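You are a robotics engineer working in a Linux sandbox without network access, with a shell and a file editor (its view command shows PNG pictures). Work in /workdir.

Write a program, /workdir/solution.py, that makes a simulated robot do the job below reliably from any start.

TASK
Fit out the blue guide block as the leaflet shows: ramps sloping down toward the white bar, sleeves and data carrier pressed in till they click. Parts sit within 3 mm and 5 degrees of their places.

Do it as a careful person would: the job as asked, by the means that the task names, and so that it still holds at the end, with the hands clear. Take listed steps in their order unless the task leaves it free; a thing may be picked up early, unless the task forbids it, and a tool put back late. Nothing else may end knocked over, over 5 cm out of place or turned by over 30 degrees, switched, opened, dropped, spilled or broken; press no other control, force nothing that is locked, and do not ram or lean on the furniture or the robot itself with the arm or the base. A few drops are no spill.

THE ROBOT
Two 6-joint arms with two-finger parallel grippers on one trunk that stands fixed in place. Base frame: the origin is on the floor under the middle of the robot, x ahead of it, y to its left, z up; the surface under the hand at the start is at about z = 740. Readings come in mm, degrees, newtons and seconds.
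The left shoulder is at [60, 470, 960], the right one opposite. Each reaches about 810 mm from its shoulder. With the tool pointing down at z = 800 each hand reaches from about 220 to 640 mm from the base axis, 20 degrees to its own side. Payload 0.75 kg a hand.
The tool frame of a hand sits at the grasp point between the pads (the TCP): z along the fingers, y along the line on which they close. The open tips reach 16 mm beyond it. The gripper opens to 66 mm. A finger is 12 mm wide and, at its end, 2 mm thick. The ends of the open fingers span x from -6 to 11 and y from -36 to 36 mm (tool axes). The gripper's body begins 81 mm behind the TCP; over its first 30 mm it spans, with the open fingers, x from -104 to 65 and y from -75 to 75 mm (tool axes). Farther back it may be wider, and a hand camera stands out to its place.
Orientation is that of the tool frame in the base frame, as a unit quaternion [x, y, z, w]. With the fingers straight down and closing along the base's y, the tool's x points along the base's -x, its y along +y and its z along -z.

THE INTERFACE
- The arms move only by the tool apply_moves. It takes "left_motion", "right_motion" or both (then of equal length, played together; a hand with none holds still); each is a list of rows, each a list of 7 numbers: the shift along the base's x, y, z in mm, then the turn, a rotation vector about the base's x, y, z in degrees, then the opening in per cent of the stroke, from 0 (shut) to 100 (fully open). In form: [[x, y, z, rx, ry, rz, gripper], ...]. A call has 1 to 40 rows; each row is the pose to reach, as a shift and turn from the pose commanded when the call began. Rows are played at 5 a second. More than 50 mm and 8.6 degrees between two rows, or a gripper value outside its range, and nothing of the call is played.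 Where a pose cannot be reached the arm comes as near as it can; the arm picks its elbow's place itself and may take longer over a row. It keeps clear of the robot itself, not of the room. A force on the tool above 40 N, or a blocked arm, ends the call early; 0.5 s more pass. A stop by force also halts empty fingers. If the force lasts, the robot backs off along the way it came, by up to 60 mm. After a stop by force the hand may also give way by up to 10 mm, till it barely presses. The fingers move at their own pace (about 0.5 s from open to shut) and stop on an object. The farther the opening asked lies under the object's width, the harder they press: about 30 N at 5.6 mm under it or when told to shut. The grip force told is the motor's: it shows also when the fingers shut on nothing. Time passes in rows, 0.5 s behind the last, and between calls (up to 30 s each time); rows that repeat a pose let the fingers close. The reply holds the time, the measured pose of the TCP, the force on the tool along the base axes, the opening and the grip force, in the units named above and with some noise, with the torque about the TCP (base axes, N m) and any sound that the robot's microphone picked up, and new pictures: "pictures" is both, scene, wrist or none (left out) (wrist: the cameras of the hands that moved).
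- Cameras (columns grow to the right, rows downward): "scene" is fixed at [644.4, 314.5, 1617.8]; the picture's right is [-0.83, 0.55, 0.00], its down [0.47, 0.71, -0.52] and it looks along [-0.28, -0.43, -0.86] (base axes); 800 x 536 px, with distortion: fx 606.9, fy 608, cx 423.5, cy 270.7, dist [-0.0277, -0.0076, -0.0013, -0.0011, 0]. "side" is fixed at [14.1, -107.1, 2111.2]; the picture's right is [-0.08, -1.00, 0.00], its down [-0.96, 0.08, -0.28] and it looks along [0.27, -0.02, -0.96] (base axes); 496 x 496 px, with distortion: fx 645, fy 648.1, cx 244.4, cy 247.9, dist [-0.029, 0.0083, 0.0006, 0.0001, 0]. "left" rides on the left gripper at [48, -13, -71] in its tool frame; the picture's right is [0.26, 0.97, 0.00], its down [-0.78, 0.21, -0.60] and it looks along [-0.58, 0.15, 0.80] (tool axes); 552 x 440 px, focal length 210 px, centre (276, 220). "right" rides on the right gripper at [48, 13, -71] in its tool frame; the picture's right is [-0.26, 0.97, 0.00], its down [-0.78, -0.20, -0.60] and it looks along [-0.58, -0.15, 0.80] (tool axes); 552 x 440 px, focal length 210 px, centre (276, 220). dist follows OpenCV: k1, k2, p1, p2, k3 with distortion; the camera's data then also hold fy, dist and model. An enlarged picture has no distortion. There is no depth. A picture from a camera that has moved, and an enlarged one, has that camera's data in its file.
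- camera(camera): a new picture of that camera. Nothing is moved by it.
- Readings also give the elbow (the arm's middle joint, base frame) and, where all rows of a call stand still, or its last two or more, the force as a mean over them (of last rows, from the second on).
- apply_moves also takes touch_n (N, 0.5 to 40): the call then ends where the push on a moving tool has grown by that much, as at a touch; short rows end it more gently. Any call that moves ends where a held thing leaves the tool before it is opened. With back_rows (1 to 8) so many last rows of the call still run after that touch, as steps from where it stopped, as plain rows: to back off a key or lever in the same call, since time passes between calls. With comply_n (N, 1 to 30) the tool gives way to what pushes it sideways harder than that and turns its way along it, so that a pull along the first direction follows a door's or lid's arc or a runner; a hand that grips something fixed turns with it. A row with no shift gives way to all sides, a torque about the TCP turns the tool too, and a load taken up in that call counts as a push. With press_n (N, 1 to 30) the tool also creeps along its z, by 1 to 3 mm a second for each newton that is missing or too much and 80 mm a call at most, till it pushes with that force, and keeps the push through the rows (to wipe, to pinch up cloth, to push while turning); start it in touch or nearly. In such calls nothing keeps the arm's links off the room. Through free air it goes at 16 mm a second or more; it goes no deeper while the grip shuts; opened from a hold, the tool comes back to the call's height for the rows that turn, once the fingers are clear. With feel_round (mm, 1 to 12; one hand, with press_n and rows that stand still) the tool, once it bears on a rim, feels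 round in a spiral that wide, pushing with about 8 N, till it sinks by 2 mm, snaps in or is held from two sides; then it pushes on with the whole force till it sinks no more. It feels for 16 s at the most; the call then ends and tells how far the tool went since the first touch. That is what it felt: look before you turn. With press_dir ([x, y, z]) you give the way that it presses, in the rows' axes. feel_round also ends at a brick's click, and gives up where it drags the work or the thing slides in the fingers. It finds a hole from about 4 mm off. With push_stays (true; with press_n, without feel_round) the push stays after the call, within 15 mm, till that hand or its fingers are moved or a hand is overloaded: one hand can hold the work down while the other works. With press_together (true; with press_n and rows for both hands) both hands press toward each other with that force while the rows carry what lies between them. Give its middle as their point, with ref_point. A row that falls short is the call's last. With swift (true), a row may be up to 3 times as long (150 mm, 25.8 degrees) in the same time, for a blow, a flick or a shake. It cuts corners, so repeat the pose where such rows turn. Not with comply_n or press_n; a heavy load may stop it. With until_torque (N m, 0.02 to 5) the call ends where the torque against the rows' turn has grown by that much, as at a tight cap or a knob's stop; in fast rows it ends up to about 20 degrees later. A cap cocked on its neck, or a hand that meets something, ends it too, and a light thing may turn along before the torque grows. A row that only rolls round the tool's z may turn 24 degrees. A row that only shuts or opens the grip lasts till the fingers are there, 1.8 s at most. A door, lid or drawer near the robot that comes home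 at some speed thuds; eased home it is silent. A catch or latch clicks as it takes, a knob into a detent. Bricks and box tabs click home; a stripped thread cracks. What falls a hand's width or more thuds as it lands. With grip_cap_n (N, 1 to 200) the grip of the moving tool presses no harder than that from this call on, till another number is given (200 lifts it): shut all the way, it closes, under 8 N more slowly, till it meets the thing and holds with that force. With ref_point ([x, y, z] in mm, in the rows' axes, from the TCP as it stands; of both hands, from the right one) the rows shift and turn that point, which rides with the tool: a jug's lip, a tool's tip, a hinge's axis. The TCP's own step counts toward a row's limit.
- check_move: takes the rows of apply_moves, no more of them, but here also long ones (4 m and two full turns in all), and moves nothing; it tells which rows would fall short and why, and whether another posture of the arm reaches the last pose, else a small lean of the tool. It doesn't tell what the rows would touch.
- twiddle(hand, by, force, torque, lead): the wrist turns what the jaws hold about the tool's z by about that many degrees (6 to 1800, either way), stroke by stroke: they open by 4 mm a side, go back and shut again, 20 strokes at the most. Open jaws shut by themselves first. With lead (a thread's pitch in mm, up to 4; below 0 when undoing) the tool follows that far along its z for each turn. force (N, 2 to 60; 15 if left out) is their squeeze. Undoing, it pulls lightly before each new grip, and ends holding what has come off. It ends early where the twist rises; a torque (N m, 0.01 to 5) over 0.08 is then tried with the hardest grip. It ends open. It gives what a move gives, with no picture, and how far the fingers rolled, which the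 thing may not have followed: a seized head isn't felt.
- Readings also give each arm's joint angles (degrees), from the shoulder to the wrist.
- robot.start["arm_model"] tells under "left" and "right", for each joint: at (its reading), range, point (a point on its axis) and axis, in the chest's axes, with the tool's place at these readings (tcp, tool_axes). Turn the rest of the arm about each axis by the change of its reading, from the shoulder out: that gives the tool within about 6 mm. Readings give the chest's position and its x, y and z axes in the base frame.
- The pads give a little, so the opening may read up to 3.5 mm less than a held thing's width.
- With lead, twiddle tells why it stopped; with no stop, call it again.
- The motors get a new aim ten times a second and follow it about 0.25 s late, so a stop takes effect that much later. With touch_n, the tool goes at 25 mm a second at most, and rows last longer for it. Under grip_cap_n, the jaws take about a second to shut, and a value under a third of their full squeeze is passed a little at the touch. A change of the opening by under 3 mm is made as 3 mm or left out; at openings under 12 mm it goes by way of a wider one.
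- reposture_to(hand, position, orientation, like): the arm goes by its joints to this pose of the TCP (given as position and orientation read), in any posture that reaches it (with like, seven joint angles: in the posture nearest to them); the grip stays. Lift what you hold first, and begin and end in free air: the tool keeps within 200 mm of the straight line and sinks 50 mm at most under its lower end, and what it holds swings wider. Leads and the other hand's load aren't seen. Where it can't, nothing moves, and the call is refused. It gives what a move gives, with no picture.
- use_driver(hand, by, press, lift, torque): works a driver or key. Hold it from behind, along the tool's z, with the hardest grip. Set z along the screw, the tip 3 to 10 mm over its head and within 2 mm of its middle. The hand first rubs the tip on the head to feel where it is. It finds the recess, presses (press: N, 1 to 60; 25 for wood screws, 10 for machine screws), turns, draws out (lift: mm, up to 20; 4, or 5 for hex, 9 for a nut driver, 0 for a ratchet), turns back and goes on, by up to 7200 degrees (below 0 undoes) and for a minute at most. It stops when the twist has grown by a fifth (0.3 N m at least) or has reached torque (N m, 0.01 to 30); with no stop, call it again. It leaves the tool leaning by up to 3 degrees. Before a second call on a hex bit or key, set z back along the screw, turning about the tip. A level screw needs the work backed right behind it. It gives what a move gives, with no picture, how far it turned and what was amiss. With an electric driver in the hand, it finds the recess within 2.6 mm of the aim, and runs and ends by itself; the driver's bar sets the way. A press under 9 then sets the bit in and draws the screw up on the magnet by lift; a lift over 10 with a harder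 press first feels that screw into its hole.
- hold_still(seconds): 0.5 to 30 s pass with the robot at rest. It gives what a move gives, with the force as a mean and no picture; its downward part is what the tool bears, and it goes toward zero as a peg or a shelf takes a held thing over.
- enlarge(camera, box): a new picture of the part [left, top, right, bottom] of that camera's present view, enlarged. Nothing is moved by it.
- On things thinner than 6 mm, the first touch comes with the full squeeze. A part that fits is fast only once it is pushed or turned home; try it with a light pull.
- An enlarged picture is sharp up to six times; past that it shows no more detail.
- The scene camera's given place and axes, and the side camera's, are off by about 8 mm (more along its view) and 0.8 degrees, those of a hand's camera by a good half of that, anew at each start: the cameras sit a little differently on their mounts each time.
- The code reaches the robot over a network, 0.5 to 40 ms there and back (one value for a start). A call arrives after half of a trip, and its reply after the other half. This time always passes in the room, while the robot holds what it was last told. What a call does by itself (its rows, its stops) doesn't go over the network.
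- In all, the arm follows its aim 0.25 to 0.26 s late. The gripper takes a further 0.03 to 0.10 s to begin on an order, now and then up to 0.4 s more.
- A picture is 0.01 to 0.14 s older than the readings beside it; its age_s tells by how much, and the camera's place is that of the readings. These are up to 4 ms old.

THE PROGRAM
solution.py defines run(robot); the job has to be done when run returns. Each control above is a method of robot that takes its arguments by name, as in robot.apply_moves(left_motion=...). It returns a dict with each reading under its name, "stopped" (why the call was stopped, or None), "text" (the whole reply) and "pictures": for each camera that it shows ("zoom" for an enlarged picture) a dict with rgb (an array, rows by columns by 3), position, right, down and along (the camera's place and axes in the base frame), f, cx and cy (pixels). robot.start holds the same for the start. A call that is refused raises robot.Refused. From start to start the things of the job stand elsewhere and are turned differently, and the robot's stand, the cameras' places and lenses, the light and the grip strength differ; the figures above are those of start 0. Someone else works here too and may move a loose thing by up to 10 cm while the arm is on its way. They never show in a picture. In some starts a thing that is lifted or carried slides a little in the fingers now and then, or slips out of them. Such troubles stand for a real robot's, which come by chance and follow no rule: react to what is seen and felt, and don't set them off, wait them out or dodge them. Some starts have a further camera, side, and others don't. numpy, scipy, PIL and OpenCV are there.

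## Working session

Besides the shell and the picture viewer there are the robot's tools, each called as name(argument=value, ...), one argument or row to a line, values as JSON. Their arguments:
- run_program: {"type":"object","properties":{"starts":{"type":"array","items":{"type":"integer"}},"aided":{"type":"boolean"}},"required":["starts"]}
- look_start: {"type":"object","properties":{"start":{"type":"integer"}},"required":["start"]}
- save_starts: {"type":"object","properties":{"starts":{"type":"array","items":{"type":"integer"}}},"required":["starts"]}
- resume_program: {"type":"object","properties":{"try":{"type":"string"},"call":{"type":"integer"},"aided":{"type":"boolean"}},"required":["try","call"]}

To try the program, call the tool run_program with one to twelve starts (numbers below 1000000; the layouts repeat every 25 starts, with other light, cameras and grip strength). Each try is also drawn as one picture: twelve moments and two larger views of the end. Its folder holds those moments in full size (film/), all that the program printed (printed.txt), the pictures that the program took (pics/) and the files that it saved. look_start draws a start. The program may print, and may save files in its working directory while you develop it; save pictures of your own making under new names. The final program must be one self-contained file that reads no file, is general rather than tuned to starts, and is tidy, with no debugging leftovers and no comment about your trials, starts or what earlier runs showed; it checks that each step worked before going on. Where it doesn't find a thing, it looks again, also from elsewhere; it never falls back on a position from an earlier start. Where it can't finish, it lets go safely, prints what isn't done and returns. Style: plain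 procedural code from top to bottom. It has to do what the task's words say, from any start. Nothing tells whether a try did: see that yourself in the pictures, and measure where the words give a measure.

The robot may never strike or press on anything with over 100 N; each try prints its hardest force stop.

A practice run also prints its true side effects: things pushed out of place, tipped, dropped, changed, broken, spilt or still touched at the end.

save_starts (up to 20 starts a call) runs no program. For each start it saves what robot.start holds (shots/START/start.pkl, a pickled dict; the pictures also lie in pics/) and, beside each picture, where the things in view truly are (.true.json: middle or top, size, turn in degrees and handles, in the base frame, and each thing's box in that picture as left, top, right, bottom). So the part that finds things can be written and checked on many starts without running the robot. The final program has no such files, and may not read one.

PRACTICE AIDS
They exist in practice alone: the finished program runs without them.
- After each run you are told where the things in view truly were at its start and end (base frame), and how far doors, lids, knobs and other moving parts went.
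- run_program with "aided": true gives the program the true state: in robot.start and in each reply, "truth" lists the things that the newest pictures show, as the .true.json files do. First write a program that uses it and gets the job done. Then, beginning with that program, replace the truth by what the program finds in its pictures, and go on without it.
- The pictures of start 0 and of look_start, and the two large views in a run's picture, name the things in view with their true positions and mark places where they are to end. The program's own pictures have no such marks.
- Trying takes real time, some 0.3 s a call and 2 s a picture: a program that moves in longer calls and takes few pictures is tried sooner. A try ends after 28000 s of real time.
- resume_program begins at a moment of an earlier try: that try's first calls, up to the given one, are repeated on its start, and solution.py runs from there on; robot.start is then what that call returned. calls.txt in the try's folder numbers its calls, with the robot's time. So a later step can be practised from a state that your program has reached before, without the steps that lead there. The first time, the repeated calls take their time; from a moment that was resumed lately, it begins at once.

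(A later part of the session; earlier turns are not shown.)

View /workdir/my/a.png

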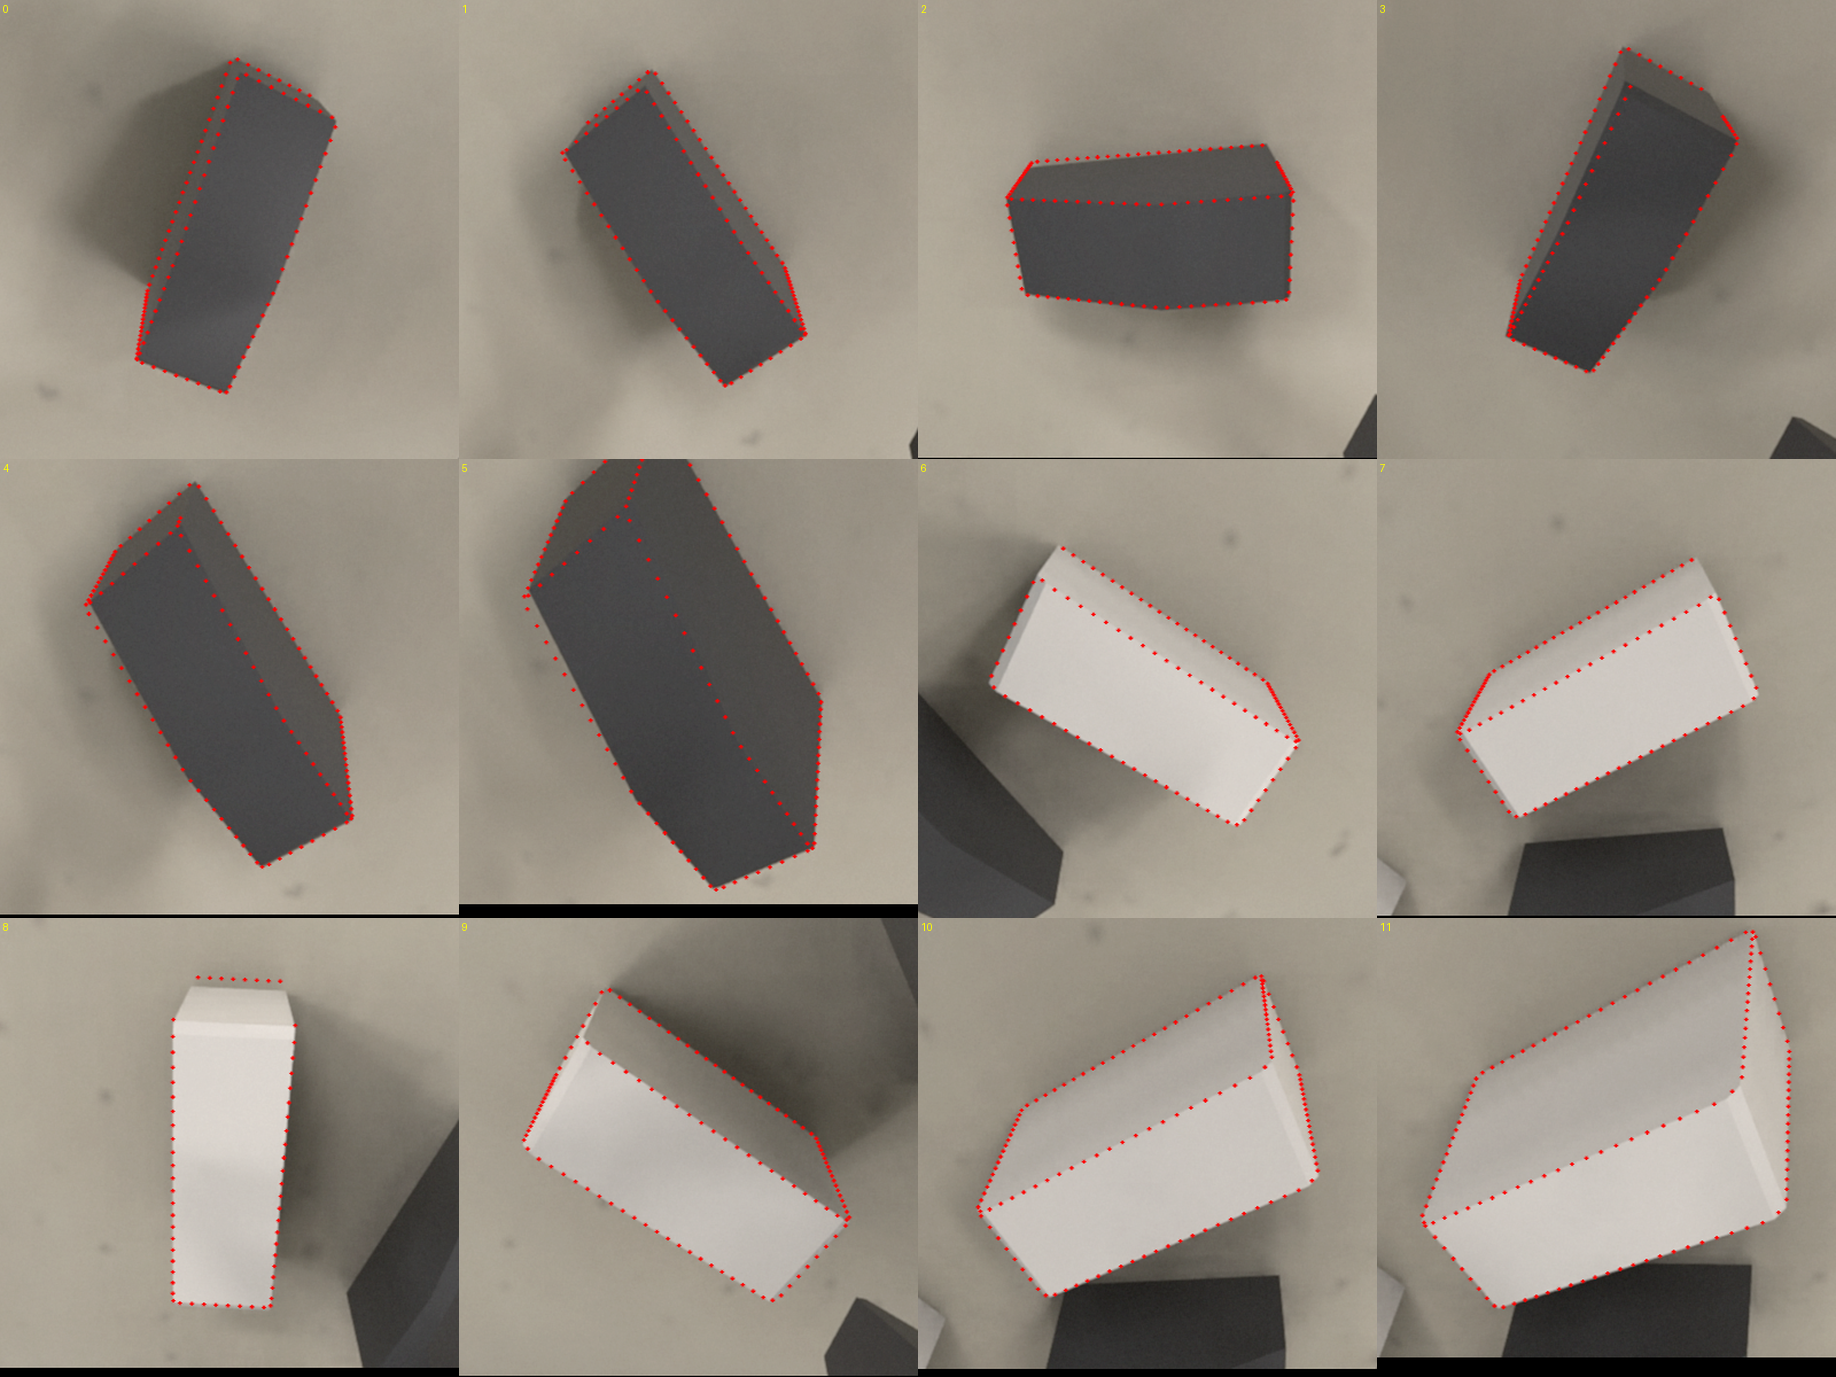

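```bash
cd /workdir && ls && wc -l src/*.py && cat src/a_base.py src/b_shapes.py src/c_arm.py
```

```text
devlib.py
dv.py
exlib.py
exp1.py
kin.py
lg.py
mont.py
my
pics
runs
shots
solution.py
src
start0
t1.py
t10.py
t11.py
t12.py
t13.py
t14.py
t15.py
t16.py
t17.py
t18.py
t19.py
t2.py
t3.py
t4.py
t5.py
t6.py
t7.py
t8.py
t9.py
vis0.py
   62 src/a_base.py
   95 src/b_shapes.py
  102 src/c_arm.py
  146 src/d_fit.py
   89 src/e_sight.py
  111 src/f_move.py
  605 total
import cv2
import numpy as np
from scipy.spatial import ConvexHull
from scipy.spatial.transform import Rotation

# ---------------------------------------------------------------- poses (mm, degrees)

UP = np.array([0.0, 0.0, 1.0])


def turn(axis, angle):
    c, s = np.cos(np.radians(angle)), np.sin(np.radians(angle))
    return np.array({"x": [[1, 0, 0], [0, c, -s], [0, s, c]],
                     "y": [[c, 0, s], [0, 1, 0], [-s, 0, c]],
                     "z": [[c, -s, 0], [s, c, 0], [0, 0, 1]]}[axis])


def pose(rotation=np.eye(3), place=(0, 0, 0)):
    T = np.eye(4)
    T[:3, :3], T[:3, 3] = rotation, place
    return T


def shift(x, y, z):
    return pose(place=(x, y, z))


def inverse(T):
    return pose(T[:3, :3].T, -T[:3, :3].T @ T[:3, 3])


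def carry(T, points):
    return np.asarray(points, float) @ T[:3, :3].T + T[:3, 3]


def unit(v):
    return v / (np.linalg.norm(v, axis=-1, keepdims=True) + 1e-12)


def rotation_vector(R):
    return Rotation.from_matrix(R).as_rotvec(degrees=True)


def nudge(step):
    """The pose of a six-vector: a shift, then a rotation vector."""
    return pose(Rotation.from_rotvec(step[3:], degrees=True).as_matrix(), step[:3])


def gap(A, B):
    """The six-vector that leads from pose A to pose B, in A's axes."""
    D = inverse(A) @ B
    return np.r_[D[:3, 3], rotation_vector(D[:3, :3])]


def heading(v):
    return np.degrees(np.arctan2(v[1], v[0]))


def angle_between(a, b):
    return np.degrees(np.arccos(np.clip(unit(a) @ unit(b), -1, 1)))


# ---------------------------------------------------------------- shapes
# A shape has convex "hulls" (planes, for hiding and for clearance) and edge samples (for fitting).
# A sample is: point, tangent, outward direction, the normals of its two faces, sharp or not, and
# the colour by which its inside exceeds its outside (zero: any change).

TABLE_Z, BLOCK_Z = 740.0, 825.0
ANY, BLUER, DARKER, WHITER, YELLOWER = (0, 0, 0), (-.7, 0, .7), (0, -.7, -.7), (1, 0, 0), (.5, .3, -.8)


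def box(x0, x1, y0, y1, z0, z1):
    return np.array([[x, y, z] for x in (x0, x1) for y in (y0, y1) for z in (z0, z1)], float)


def ring(radius, z, count=48):
    a = np.arange(count) * 2 * np.pi / count
    return np.c_[radius * np.cos(a), radius * np.sin(a), np.full(count, z)]


def lathe(*profile):
    return np.vstack([ring(radius, z) for radius, z in profile])


def prism(half_width, *profile):
    return np.array([[x, y, z] for x, z in profile for y in (-half_width, half_width)], float)


def hull_planes(corners):
    return np.unique(ConvexHull(corners).equations.round(6), axis=0)


def line_samples(a, b, out, faces, sharp, colour, step):
    length = np.linalg.norm(b - a)
    count = max(1, int(length / step))
    return [np.r_[a + (b - a) * (i + .5) / count, (b - a) / length, out, *faces, sharp, colour]
            for i in range(count)]


def hull_samples(corners, colour, step):
    """Outlines and creases of a convex piece. The two creases of a narrow chamfer count as outline only."""
    hull, samples = ConvexHull(corners), []
    for i, neighbours in enumerate(hull.neighbors):
        for k, j in enumerate(neighbours):
            n, m = hull.equations[i, :3], hull.equations[j, :3]
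            if i < j and n @ m < .9999:
                a, b = corners[np.delete(hull.simplices[i], k)]
                samples += line_samples(a, b, unit(n + m), (n, m), n @ m < .5, colour, step)
    return samples


def mark_samples(outline, colour, step):
    """A figure on a top face, its outline given anticlockwise."""
    return [s for a, b in zip(outline, np.roll(outline, -1, 0))
            for s in line_samples(a, b, np.cross(unit(b - a), UP), (UP, UP), True, colour, step)]


def rim_samples(outline, chamfer, colour, step):
    """The chamfered mouth of a hole: its lower edge, or the upper one where that hides it."""
    samples = []
    for a, b in zip(outline, np.roll(outline, -1, 0)):
        out = np.cross(unit(b - a), UP)
        slope = unit(UP - out)
        samples += line_samples(a - chamfer * UP, b - chamfer * UP, out, (slope, slope), True, colour, step)
        samples += line_samples(a + chamfer * out, b + chamfer * out, out, (UP, slope), False, colour, step)
    return samples


def shape(pieces, colour=ANY, marks=(), step=2.0):
    samples = [s for piece in pieces for s in hull_samples(piece, colour, step)] + list(marks)
    return {"corners": np.vstack(pieces), "hulls": [hull_planes(piece) for piece in pieces],
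            "edges": np.array(samples)}


def rectangle(x, y, half_x, half_y):
    return np.array([[-1, -1, 0], [1, -1, 0], [1, 1, 0], [-1, 1, 0]]) * [half_x, half_y, 0] + [x, y, 0]


# The block's frame: origin in the middle of its top, the white bar toward -x.
CORNER_HOLES = [(x, y) for x in (-160, 160) for y in (-68, 68)]
POCKETS = [(x, y) for x in (-78, 78) for y in (-32, 32)]
BLOCK = shape([box(-190, 190, -83, 83, -20, 0)], BLUER, step=4, marks=(
    mark_samples(rectangle(-176, 0, 7.1, 50.2), WHITER, 3)
    + mark_samples(np.array([[-125.2, -66.3, 0], [-104.4, -73.5, 0], [-104.4, -59, 0]]), WHITER, 3)
    + rim_samples(ring(15.0, 0, 36), .8, DARKER, 3)
    + [s for x, y in POCKETS for s in rim_samples(rectangle(x, y, 24, 9), .8, DARKER, 2.5)]
    + [s for x, y in CORNER_HOLES for s in rim_samples(ring(8.0, 0, 24) + [x, y, 0], .8, DARKER, 3)]))

# A part's frame: origin in the middle of its foot, z up; a ramp slopes down toward -x.
SHAPES = {
    "carrier": shape([lathe((16.5, 22), (18, 20.5), (18, 12)), lathe((14.5, 12), (14.5, 1), (13.5, 0))], YELLOWER),
    "ramp": shape([prism(8.5, (-23.5, 0), (23.5, 0), (23.5, 37), (22.5, 38), (2, 38), (-23.5, 28))], DARKER),
    "flat": shape([prism(8.5, (-23.5, 0), (23.5, 0), (23.5, 36), (21.5, 38), (-21.5, 38), (-23.5, 36))]),
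    "sleeve": shape([lathe((11, 27), (12, 26), (12, 18)), lathe((7.5, 18), (7.5, 1), (6.5, 0))],
                    marks=mark_samples(ring(4.8, 27, 24), ANY, 2)),
}

# ---------------------------------------------------------------- the arms and what is learnt about them

SIDE = {"left": 1.0, "right": -1.0}
UPPER_ARM, FOREARM, HAND_LENGTH = np.array([59.55, 0.0, 300.0]), 300.0, 199.7
LOWEST, HIGHEST = np.array([-120, -60, 22, -100, 16, -165]), np.array([120, 66, 160, 100, 120, 165])
ARM = {hand: {} for hand in SIDE}

# The unknowns: the block's x, y and turn; for each arm the errors of its joint readings, of its
# foot and of its camera's mount; the errors of the fixed cameras.
SLOTS = {"block": np.arange(3), "left": np.arange(3, 18), "right": np.arange(18, 33),
         "scene": np.arange(33, 39), "side": np.arange(39, 45)}
BLOCK_SPREAD = [15.0, 15.0, 4.0]
ARM_SPREAD = [1, 1, 1, 3, 3, 3] + [4, 3, 3] + [4, 4, 5, .4, .4, .4]
FIXED_SPREAD = [7, 7, 12, .8, .8, .8]
KNOWN = {}


def shoulder(hand):
    return np.array([60.0, 470.0 * SIDE[hand], 960.0])


def chain(hand, q):
    """The tool's pose at these joint angles, and the elbow's and the wrist's places."""
    upper = turn("z", q[0]) @ turn("y", q[1])
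    fore = upper @ turn("y", q[2]) @ turn("z", q[3])
    tool = fore @ turn("y", q[4]) @ turn("z", q[5])
    elbow = shoulder(hand) + upper @ UPPER_ARM
    wrist = elbow + FOREARM * fore[:, 2]
    return pose(tool, wrist + HAND_LENGTH * tool[:, 2]), elbow, wrist


def tool_pose(hand, q, values=None):
    """Where the tool truly is when the joints read q."""
    errors = (KNOWN["values"] if values is None else values)[SLOTS[hand]]
    return shift(*errors[6:9]) @ chain(hand, q + errors[:6])[0]


def joints_for(hand, T):
    """The joint readings that truly put the tool at T (one pose or a stack); NaN where it is out of reach."""
    errors = KNOWN["values"][SLOTS[hand]]
    x, y, z = np.moveaxis(T[..., :3, 3] - HAND_LENGTH * T[..., :3, 2] - shoulder(hand) - errors[6:9], -1, 0)
    upper, kink = np.linalg.norm(UPPER_ARM), np.arctan2(UPPER_ARM[0], UPPER_ARM[2])
    cosine = (x * x + y * y + z * z - upper ** 2 - FOREARM ** 2) / (2 * upper * FOREARM)
    bend = np.arccos(np.where(abs(cosine) < 1, cosine, np.nan))
    waist = np.arctan2(y, x)
    lift = np.arctan2(np.hypot(x, y), z) - np.arctan2(FOREARM * np.sin(bend), upper + FOREARM * cosine)
    c, s, pitch_c, pitch_s = np.cos(waist), np.sin(waist), np.cos(lift + bend), np.sin(lift + bend)
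    fore = np.array([[c * pitch_c, s * pitch_c, -pitch_s], [-s, c, 0 * c], [c * pitch_s, s * pitch_s, pitch_c]])
    W = np.einsum("ij...,...jk->ik...", fore, T[..., :3, :3])
    q = [waist, lift - kink, bend + kink,
         np.arctan2(W[1, 2], W[0, 2]), np.arccos(np.clip(W[2, 2], -1, 1)), np.arctan2(W[2, 1], -W[2, 0])]
    return np.degrees(np.stack(q, -1)) - errors[:6]


def joint_margin(q):
    return np.nan_to_num(np.minimum(q - LOWEST, HIGHEST - q).min(-1), nan=-99.0)


def read_joints(hand, reply):
    """The joint angles of a reply, made finer by its readings of the tool's and the elbow's places."""
    flip = -SIDE[hand]
    q = np.array(reply[hand + "_joint angles"])[[0, 1, 3, 4, 5, 6]] * [flip, 1, 1, flip, 1, flip]
    tool = pose(Rotation.from_quat(reply[hand + "_orientation"]).as_matrix(), reply[hand + "_position"])

    def misses(change):
        T, elbow, _ = chain(hand, q + change)
        return np.r_[gap(tool, T), elbow - reply[hand + "_elbow"], 1.7 * change]

    return q - np.linalg.lstsq(slopes(misses, np.zeros(6), range(6)), misses(np.zeros(6)), rcond=None)[0]


def slopes(function, values, which):
    here, rates = function(values), []
    for i in which:
        rates.append((function(values + .01 * (np.arange(len(values)) == i)) - here) / .01)
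    return np.array(rates).T


def mount(hand, values):
    """The hand camera's pose in the tool's frame."""
    s = SIDE[hand]
    right, along = unit(np.array([.257 * s, .9664, 0])), unit(np.array([-.5777, .1536 * s, .8016]))
    down = unit(np.cross(along, right))
    return pose(np.c_[np.cross(down, along), down, along], (48, -13 * s, -71)) @ nudge(values[SLOTS[hand]][9:])


def block_pose(values=None):
    x, y, angle = (KNOWN["values"] if values is None else values)[SLOTS["block"]]
    return pose(turn("z", angle), (x, y, BLOCK_Z))


def forget_all():
    KNOWN["values"] = np.zeros(45)
    KNOWN["doubt"] = np.diag(np.square(BLOCK_SPREAD + 2 * ARM_SPREAD + 2 * FIXED_SPREAD))


def reset_block(x, y, angle):
    KNOWN["values"][:3] = x, y, angle
    KNOWN["doubt"][:3], KNOWN["doubt"][:, :3] = 0, 0
    KNOWN["doubt"][:3, :3] = np.diag(np.square(BLOCK_SPREAD))
```

```bash
cd /workdir && cat src/d_fit.py src/e_sight.py src/f_move.py
```

```text
# ---------------------------------------------------------------- fitting shapes to pictures
# A view is a picture with its lens and its camera's pose ("eye"); "covers" are the (pose, hulls)
# of whatever may stand in the way.


def pixels(view, points):
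    """Pixel places and camera-frame places of points of the world."""
    local = carry(inverse(view["eye"]), points)
    return local[..., :2] / np.maximum(local[..., 2:], 1.0) * view["f"] + view["centre"], local


def in_picture(view, points, border=3):
    uv, local = pixels(view, points)
    size = np.array(view["rgb"].shape[1::-1])
    return (local[..., 2] > 15) & ((uv > border) & (uv < size - 1 - border)).all(-1)


def blurred(view, sigma):
    sigma = max(.7, 2 ** (round(2 * np.log2(sigma)) / 2))
    if sigma not in view["blurs"]:
        view["blurs"][sigma] = cv2.GaussianBlur(view["rgb"].astype(np.float32), (0, 0), sigma)
    return view["blurs"][sigma]


def colours_at(image, uv):
    uv = np.asarray(uv, np.float32)
    grid = uv.reshape(len(uv), -1, 2)
    found = cv2.remap(image, grid[..., 0], grid[..., 1], cv2.INTER_LINEAR, borderMode=cv2.BORDER_REPLICATE)
    return found.reshape(uv.shape[:-1] + image.shape[2:])


def hidden(points, eye, covers, margin):
    """Which points have one of the covers, grown by margin, between them and the eye."""
    result = np.zeros(len(points), bool)
    for T, hulls in covers:
        start, end = carry(inverse(T), points), carry(inverse(T), eye)
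        for planes in hulls:
            a = start @ planes[:, :3].T + planes[:, 3] - margin
            b = end @ planes[:, :3].T + planes[:, 3] - margin
            t = a / np.where(abs(a - b) < 1e-9, 1e-9, a - b)
            enter, leave = np.where(a > 0, t, 0).max(1), np.where(b > 0, t, 1).min(1)
            result |= (enter < leave) & ~((a > 0) & (b > 0)).any(1)
    return result


def visible_edges(view, model, T, covers):
    """The edge samples of a model at pose T that the view shows: point, tangent, outward, colour, outline."""
    edges, eye = model["edges"], view["eye"][:3, 3]
    sight = unit(carry(inverse(T), eye) - edges[:, :3])
    first, second = (sight * edges[:, 9:12]).sum(1), (sight * edges[:, 12:15]).sum(1)
    outline = (first > 0) != (second > 0)
    keep = outline | ((edges[:, 15] > 0) & (np.minimum(first, second) > .03))
    keep &= abs((sight * edges[:, 3:6]).sum(1)) < .97
    keep[keep] = in_picture(view, carry(T, edges[keep, :3]))
    points = carry(T, edges[keep, :3])
    own = [(T, model["hulls"])] if len(model["hulls"]) > 1 else []
    keep[keep] = ~hidden(points, eye, covers, 1.0) & ~hidden(points, eye, own, -.1)
    edges, outline = edges[keep], outline[keep]
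    crease = ~outline & (abs(edges[:, 9:12] - edges[:, 12:15]).sum(1) > 0)
    return edges[:, :3], edges[:, 3:6], edges[:, 6:9], edges[:, 16:19] * ~crease[:, None], ~crease


def edge_geometry(view, T, points, tangents, outward):
    """Pixel places, tangents and outward normals of edge samples, and how a nudge of T moves them."""
    uv, local = pixels(view, carry(T, points))
    along = unit(pixels(view, carry(T, points + .1 * tangents))[0] - uv)
    normal = along[:, ::-1] * [-1, 1]
    normal *= np.where(((pixels(view, carry(T, points + .1 * outward))[0] - uv) * normal).sum(1) < 0, -1, 1)[:, None]
    pull = np.c_[normal, -(normal * local[:, :2]).sum(1) / local[:, 2]] * view["f"] / local[:, 2:]
    pull = pull @ view["eye"][:3, :3].T @ T[:3, :3]
    return uv, along, normal, np.c_[pull, np.radians(np.cross(points, pull))]


def contrast(change, colour):
    """How strongly a change of colour (inside minus outside) is the one that is looked for."""
    signed = (change * colour).sum(-1)
    return np.where(abs(colour).sum(-1) > 0, np.maximum(signed, 0), np.linalg.norm(change, axis=-1))


def edge_candidates(view, uv, along, normal, colour, reach):
    """For each sample the offsets of the three best edges within reach pixels, and their strengths (0 to 1)."""
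    step = max(.5, reach / 10)
    s = np.arange(-round(reach / step) - 3, round(reach / step) + 4) * step
    image = blurred(view, 1.2 * step)
    line = uv[:, None] + normal[:, None] * s[:, None]
    profile = sum(colours_at(image, line + k * step * along[:, None]) for k in (-4, -2, 0, 2, 4)) / 5
    response = contrast(profile[:, :-4] - profile[:, 4:], colour[:, None])
    before, here, after = response[:, :-2], response[:, 1:-1], response[:, 2:]
    peaks = np.where((here > before) & (here >= after), here, 0)
    best = np.argsort(-peaks, axis=1)[:, :3]
    before, here, after, peaks = (np.take_along_axis(v, best, 1) for v in (before, here, after, peaks))
    offsets = s[3:-3][best] + step * np.clip(.5 * (before - after) / np.minimum(before - 2 * here + after, -1e-6), -1, 1)
    floor = .045 * view["level"] + 1.2 * view["grain"] / max(1, step)
    return offsets, peaks ** 2 / (peaks ** 2 + floor ** 2) * np.sqrt(peaks / (peaks[:, :1] + 1e-6))


def fit(view, model, guess, spread, covers=(), reach=10.0, prior=None):
    """Fit a model's pose to the edges of a view.

    spread is the uncertainty of the prior pose (six values or a covariance, in the model's axes),
    reach how many pixels the edges may be off. Gives the pose, the information that the picture
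    holds about it, and which share of the visible outline was found there.
    """
    prior = guess if prior is None else prior
    spread = np.asarray(spread, float)
    stiffness = np.linalg.inv(spread) if spread.ndim == 2 else np.diag(spread ** -2)
    T, result = guess, {"pose": guess, "info": np.zeros((6, 6)), "share": 0.0, "count": 0}
    while True:
        points, tangents, outward, colour, outline = visible_edges(view, model, T, covers)
        if len(points) < 8:
            return dict(result, share=0.0, count=0)
        uv, along, normal, rates = edge_geometry(view, T, points, tangents, outward)
        offsets, strength = edge_candidates(view, uv, along, normal, colour, reach)
        scale = np.linalg.norm(rates[:, :3], axis=1)
        finest = np.hypot(.35, .06 * scale)
        step, drawn = np.zeros(6), gap(T, prior)
        for width in (.6, .45, .35, .28, .22, .22):
            sigma = np.maximum(finest, width * reach)[:, None]
            miss = offsets - (rates @ step)[:, None]
            belief = strength * np.exp(-.5 * (miss / sigma) ** 2)
            belief /= belief.sum(1, keepdims=True) + .15
            weight = belief.sum(1) / sigma[:, 0] ** 2 * np.where(outline, .25, .1)
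            target = (belief * offsets).sum(1) / (belief.sum(1) + 1e-9)
            info = (rates.T * weight) @ rates
            step = np.linalg.solve(info + stiffness, (rates.T * weight) @ target + stiffness @ drawn)
        T = T @ nudge(step)
        close = (strength * (abs(miss) < np.maximum(2.2 * finest, .25 * reach)[:, None])).max(1)
        result = {"pose": T, "info": info, "share": close[outline].mean() if outline.any() else 0.0,
                  "count": int(close.sum()), "dbg": (uv, normal, points, (belief * miss).sum(1) / (belief.sum(1) + 1e-9) / scale, close, colour)}
        if reach <= 2.0:
            return result
        reach = max(2.0, reach * .65)


def make_view(picture, eye):
    rgb = picture["rgb"]
    rough = rgb[::2, 1:, 1].astype(float) - rgb[::2, :-1, 1]
    return {"rgb": rgb, "eye": eye, "f": picture["f"], "centre": np.array([picture["cx"], picture["cy"]]) - .5,
            "blurs": {}, "level": np.percentile(rgb[::4, ::4].max(-1), 70),
            "grain": np.minimum(abs(rough), 12).mean()}


def given_eye(picture):
    u, _, v = np.linalg.svd(np.array([picture["right"], picture["down"], picture["along"]]).T)
    return pose(u @ v, picture["position"])

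# ---------------------------------------------------------------- looking

# One finger, y counted outward from its half of the opening.
FINGER_CORNERS = np.array([[-2, .5, 16], [8.2, .5, 16], [-2, 2, 16], [8.2, 2, 16], [18, 7, -38], [24, 8, -56],
                           [-36, 11, -51], [-36, 26, -58], [17, 24.5, -30], [22, 36, -45], [22, 36, -62]])


def finger_corners(opening, side):
    return (FINGER_CORNERS + [0, opening / 2, 0]) * [1, side, 1]


def camera_pose(view, values=None):
    values = KNOWN["values"] if values is None else values
    camera = view["camera"]
    if camera in SIDE:
        return tool_pose(camera, view["joints"], values) @ mount(camera, values)
    return view["given"] @ nudge(values[SLOTS[camera]])


def as_view(camera, picture):
    view = dict(make_view(picture, None), camera=camera, given=given_eye(picture))
    if camera in SIDE:
        view.update(joints=ARM[camera]["joints"], opening=ARM[camera]["opening"])
    view["eye"] = camera_pose(view)
    return view


def finger_covers(view):
    if view["camera"] not in SIDE:
        return []
    hulls = [hull_planes(finger_corners(view["opening"], side)) for side in (-1, 1)]
    return [(view["eye"] @ inverse(mount(view["camera"], KNOWN["values"])), hulls)]


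def learn(view, slots, expected, model, covers, least):
    """Fit a model whose pose follows from the unknowns, and refine these by it. Gives the fit, or None."""
    values, doubt = KNOWN["values"], KNOWN["doubt"]
    eye = view["eye"] = camera_pose(view)

    def apparent(values):
        return eye @ inverse(camera_pose(view, values)) @ expected(values)

    prior = apparent(values)
    rates = slopes(lambda v: gap(prior, apparent(v)), values, slots)
    wobble = slopes(lambda step: gap(prior, eye @ nudge(step) @ inverse(eye) @ prior), np.zeros(6), range(6))
    noise = wobble @ np.diag(np.square([.5, .5, .5, .12, .12, .12])) @ wobble.T
    spread = rates @ doubt[np.ix_(slots, slots)] @ rates.T + noise
    found = fit_widely(view, model, prior, spread, covers)
    if found["count"] < least or found["share"] < .5:
        return None
    blur = noise + np.linalg.inv(found["info"] + 1e-4 * np.linalg.inv(spread))
    seen = np.linalg.solve(found["info"] + 1e-4 * np.linalg.inv(spread),
                           (found["info"] + np.linalg.inv(spread)) @ gap(prior, found["pose"]))
    better = values
    for _ in range(3):
        rates = slopes(lambda v: gap(prior, apparent(v)), better, slots)
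        gain = doubt[:, slots] @ rates.T @ np.linalg.inv(rates @ doubt[np.ix_(slots, slots)] @ rates.T + blur)
        better = values + gain @ (seen - gap(prior, apparent(better)) + rates @ (better - values)[slots])
    doubt = doubt - gain @ rates @ doubt[slots]
    KNOWN.update(values=better, doubt=(doubt + doubt.T) / 2)
    view["eye"] = camera_pose(view)
    return dict(found, pose=view["eye"] @ inverse(eye) @ found["pose"])


def fit_widely(view, model, prior, spread, covers):
    """As fit, but from several first guesses where the prior leaves the edges far off."""
    spread = np.asarray(spread, float)
    spread = spread if spread.ndim == 2 else np.diag(spread ** 2)
    points, tangents, outward, _, _ = visible_edges(view, model, prior, covers)
    if len(points) < 8:
        return {"pose": prior, "info": np.zeros((6, 6)), "share": 0.0, "count": 0}
    rates = edge_geometry(view, prior, points, tangents, outward)[3]
    root = np.linalg.cholesky(spread)
    _, sizes, ways = np.linalg.svd(rates @ root / np.sqrt(len(points)), full_matrices=False)
    reach = np.clip(3.5 * np.linalg.norm(sizes), 3, 14)
    steps = [np.zeros(6)]
    for size, way in zip(sizes[:3], ways):
        if size > 3.5:
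            steps = [step + k * root @ way for step in steps for k in (0, -1.3, 1.3)]
    fits = [fit(view, model, prior @ nudge(step), spread, covers, reach, prior) for step in steps]
    best = max(fits, key=lambda found: found["count"] * found["share"])
    return best if len(fits) == 1 else fit(view, model, best["pose"], spread, covers, 3, prior)


def see_block(view, covers=()):
    slots = np.r_[SLOTS["block"], SLOTS[view["camera"]]]
    return learn(view, slots, block_pose, BLOCK, finger_covers(view) + list(covers), 80)


# ---------------------------------------------------------------- moving

FULL_OPENING = 66.2
# How far the joints rest from their aims after turning up (first row) and down (second row).
FIRST_LAG = np.array([[-.12, 0.0, -.1, -.1, -.1, -.15], [.12, 1.8, .65, .1, .1, .15]])


def note(reply):
    for hand in SIDE:
        ARM[hand].update(joints=read_joints(hand, reply), opening=reply[hand + "_gripper_width"],
                         force=np.array(reply[hand + "_ft_force"]))
    return reply


def tool_now(hand):
    return tool_pose(hand, ARM[hand]["joints"])


def rows_between(hand, start, goal, stride):
    """Joint places from start to goal, near enough to each other to be rows."""
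    count = 1
    while True:
        places = np.linspace(start, goal, count + 1)
        poses = [chain(hand, q)[0] for q in places]
        steps = np.array([gap(a, b) for a, b in zip(poses, poses[1:])])
        excess = max(np.linalg.norm(steps[:, :3], axis=1).max() / stride,
                     np.linalg.norm(steps[:, 3:], axis=1).max() / 7.8, abs(goal - start).max() / count / 9)
        if excess <= 1:
            return list(places[1:])
        count = max(count + 1, int(count * excess))


def play(robot, hand, aims, **options):
    """Send the arm through these aims of its joints, as one call."""
    arm = ARM[hand]
    start = chain(hand, arm["aim"])[0]
    poses = [chain(hand, q)[0] for q in aims]
    rows = [np.r_[T[:3, 3] - start[:3, 3], rotation_vector(T[:3, :3] @ start[:3, :3].T), arm["grip"]].tolist()
            for T in poses]
    reply = note(robot.apply_moves(**{hand + "_motion": rows}, **options))
    arm["aim"] = aims[-1]
    if reply["stopped"] or "press_n" in options:
        arm.update(aim=arm["joints"] - arm["lag"].mean(0), unsure=np.ones(6, bool))
    return reply


def follow(robot, hand, places, stride=45.0, **options):
    """Move the joints through these places, aiming past them by as much as friction holds them back."""
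    arm = ARM[hand]
    aims, here, lag = [arm["aim"]], arm["joints"], arm["joints"] - arm["aim"]
    for place in places:
        way, before = place - here, here
        lag = np.where(abs(way) < .03, lag, np.where(way > 0, *arm["lag"]))
        aims += rows_between(hand, aims[-1], place - lag, stride)
        here = place
    aims = aims[1:] + aims[-1:]
    for first in range(0, len(aims), 19):
        reply = play(robot, hand, aims[first:first + 19], **options)
        if reply["stopped"]:
            return reply
    slid = (arm["joints"] - before) * np.sign(way) > .25
    miss = np.where(slid, arm["joints"] - arm["aim"] - np.where(way > 0, *arm["lag"]), 0)
    arm["aim"] = arm["aim"] + miss * arm["unsure"]
    arm["lag"] += np.array([way > 0, way <= 0]) * miss * ~arm["unsure"] * [.3, .6, .4, .15, .25, .15]
    arm["unsure"] &= ~slid
    return reply


def line_to(hand, goal, step=25.0):
    """Joint places along the straight line from where the tool is to the goal."""
    start = tool_now(hand)
    way = gap(start, goal)
    count = int(np.linalg.norm(way[:3]) / step) + 1
    places = joints_for(hand, np.array([start @ nudge(way * (i + 1) / count) for i in range(count)]))
    return places[np.isfinite(places).all(1)]


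def slide(robot, hand, goal, **options):
    return follow(robot, hand, line_to(hand, goal), **options)


def set_grip(robot, hand, opening, **options):
    ARM[hand]["grip"] = float(np.clip(100 * opening / FULL_OPENING, 0, 100))
    return play(robot, hand, [ARM[hand]["aim"]] * 2, **options)


def look(robot, camera):
    return as_view(camera, robot.camera(camera=camera)["pictures"][camera])


def look_closer(robot, view, point, times):
    """An enlarged view round a point of the world."""
    size = np.array(view["rgb"].shape[1::-1])
    half = size / 2 / times
    middle = np.clip(pixels(view, point)[0], half, size - half)
    reply = robot.enlarge(camera=view["camera"], box=np.r_[middle - half, middle + half].tolist())
    return as_view(view["camera"], reply["pictures"]["zoom"])


def facing(azimuth, tilt, roll):
    """The tool's axes when it points down, leans by tilt toward the azimuth and is rolled about its z."""
    return turn("z", azimuth) @ turn("y", 180 - tilt) @ turn("z", roll)


def take_over(robot):
    forget_all()
    note(robot.start)
    for hand, arm in ARM.items():
        arm.update(aim=arm["joints"] - FIRST_LAG.mean(0), lag=FIRST_LAG.copy(), unsure=np.ones(6, bool), grip=100.0)
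```

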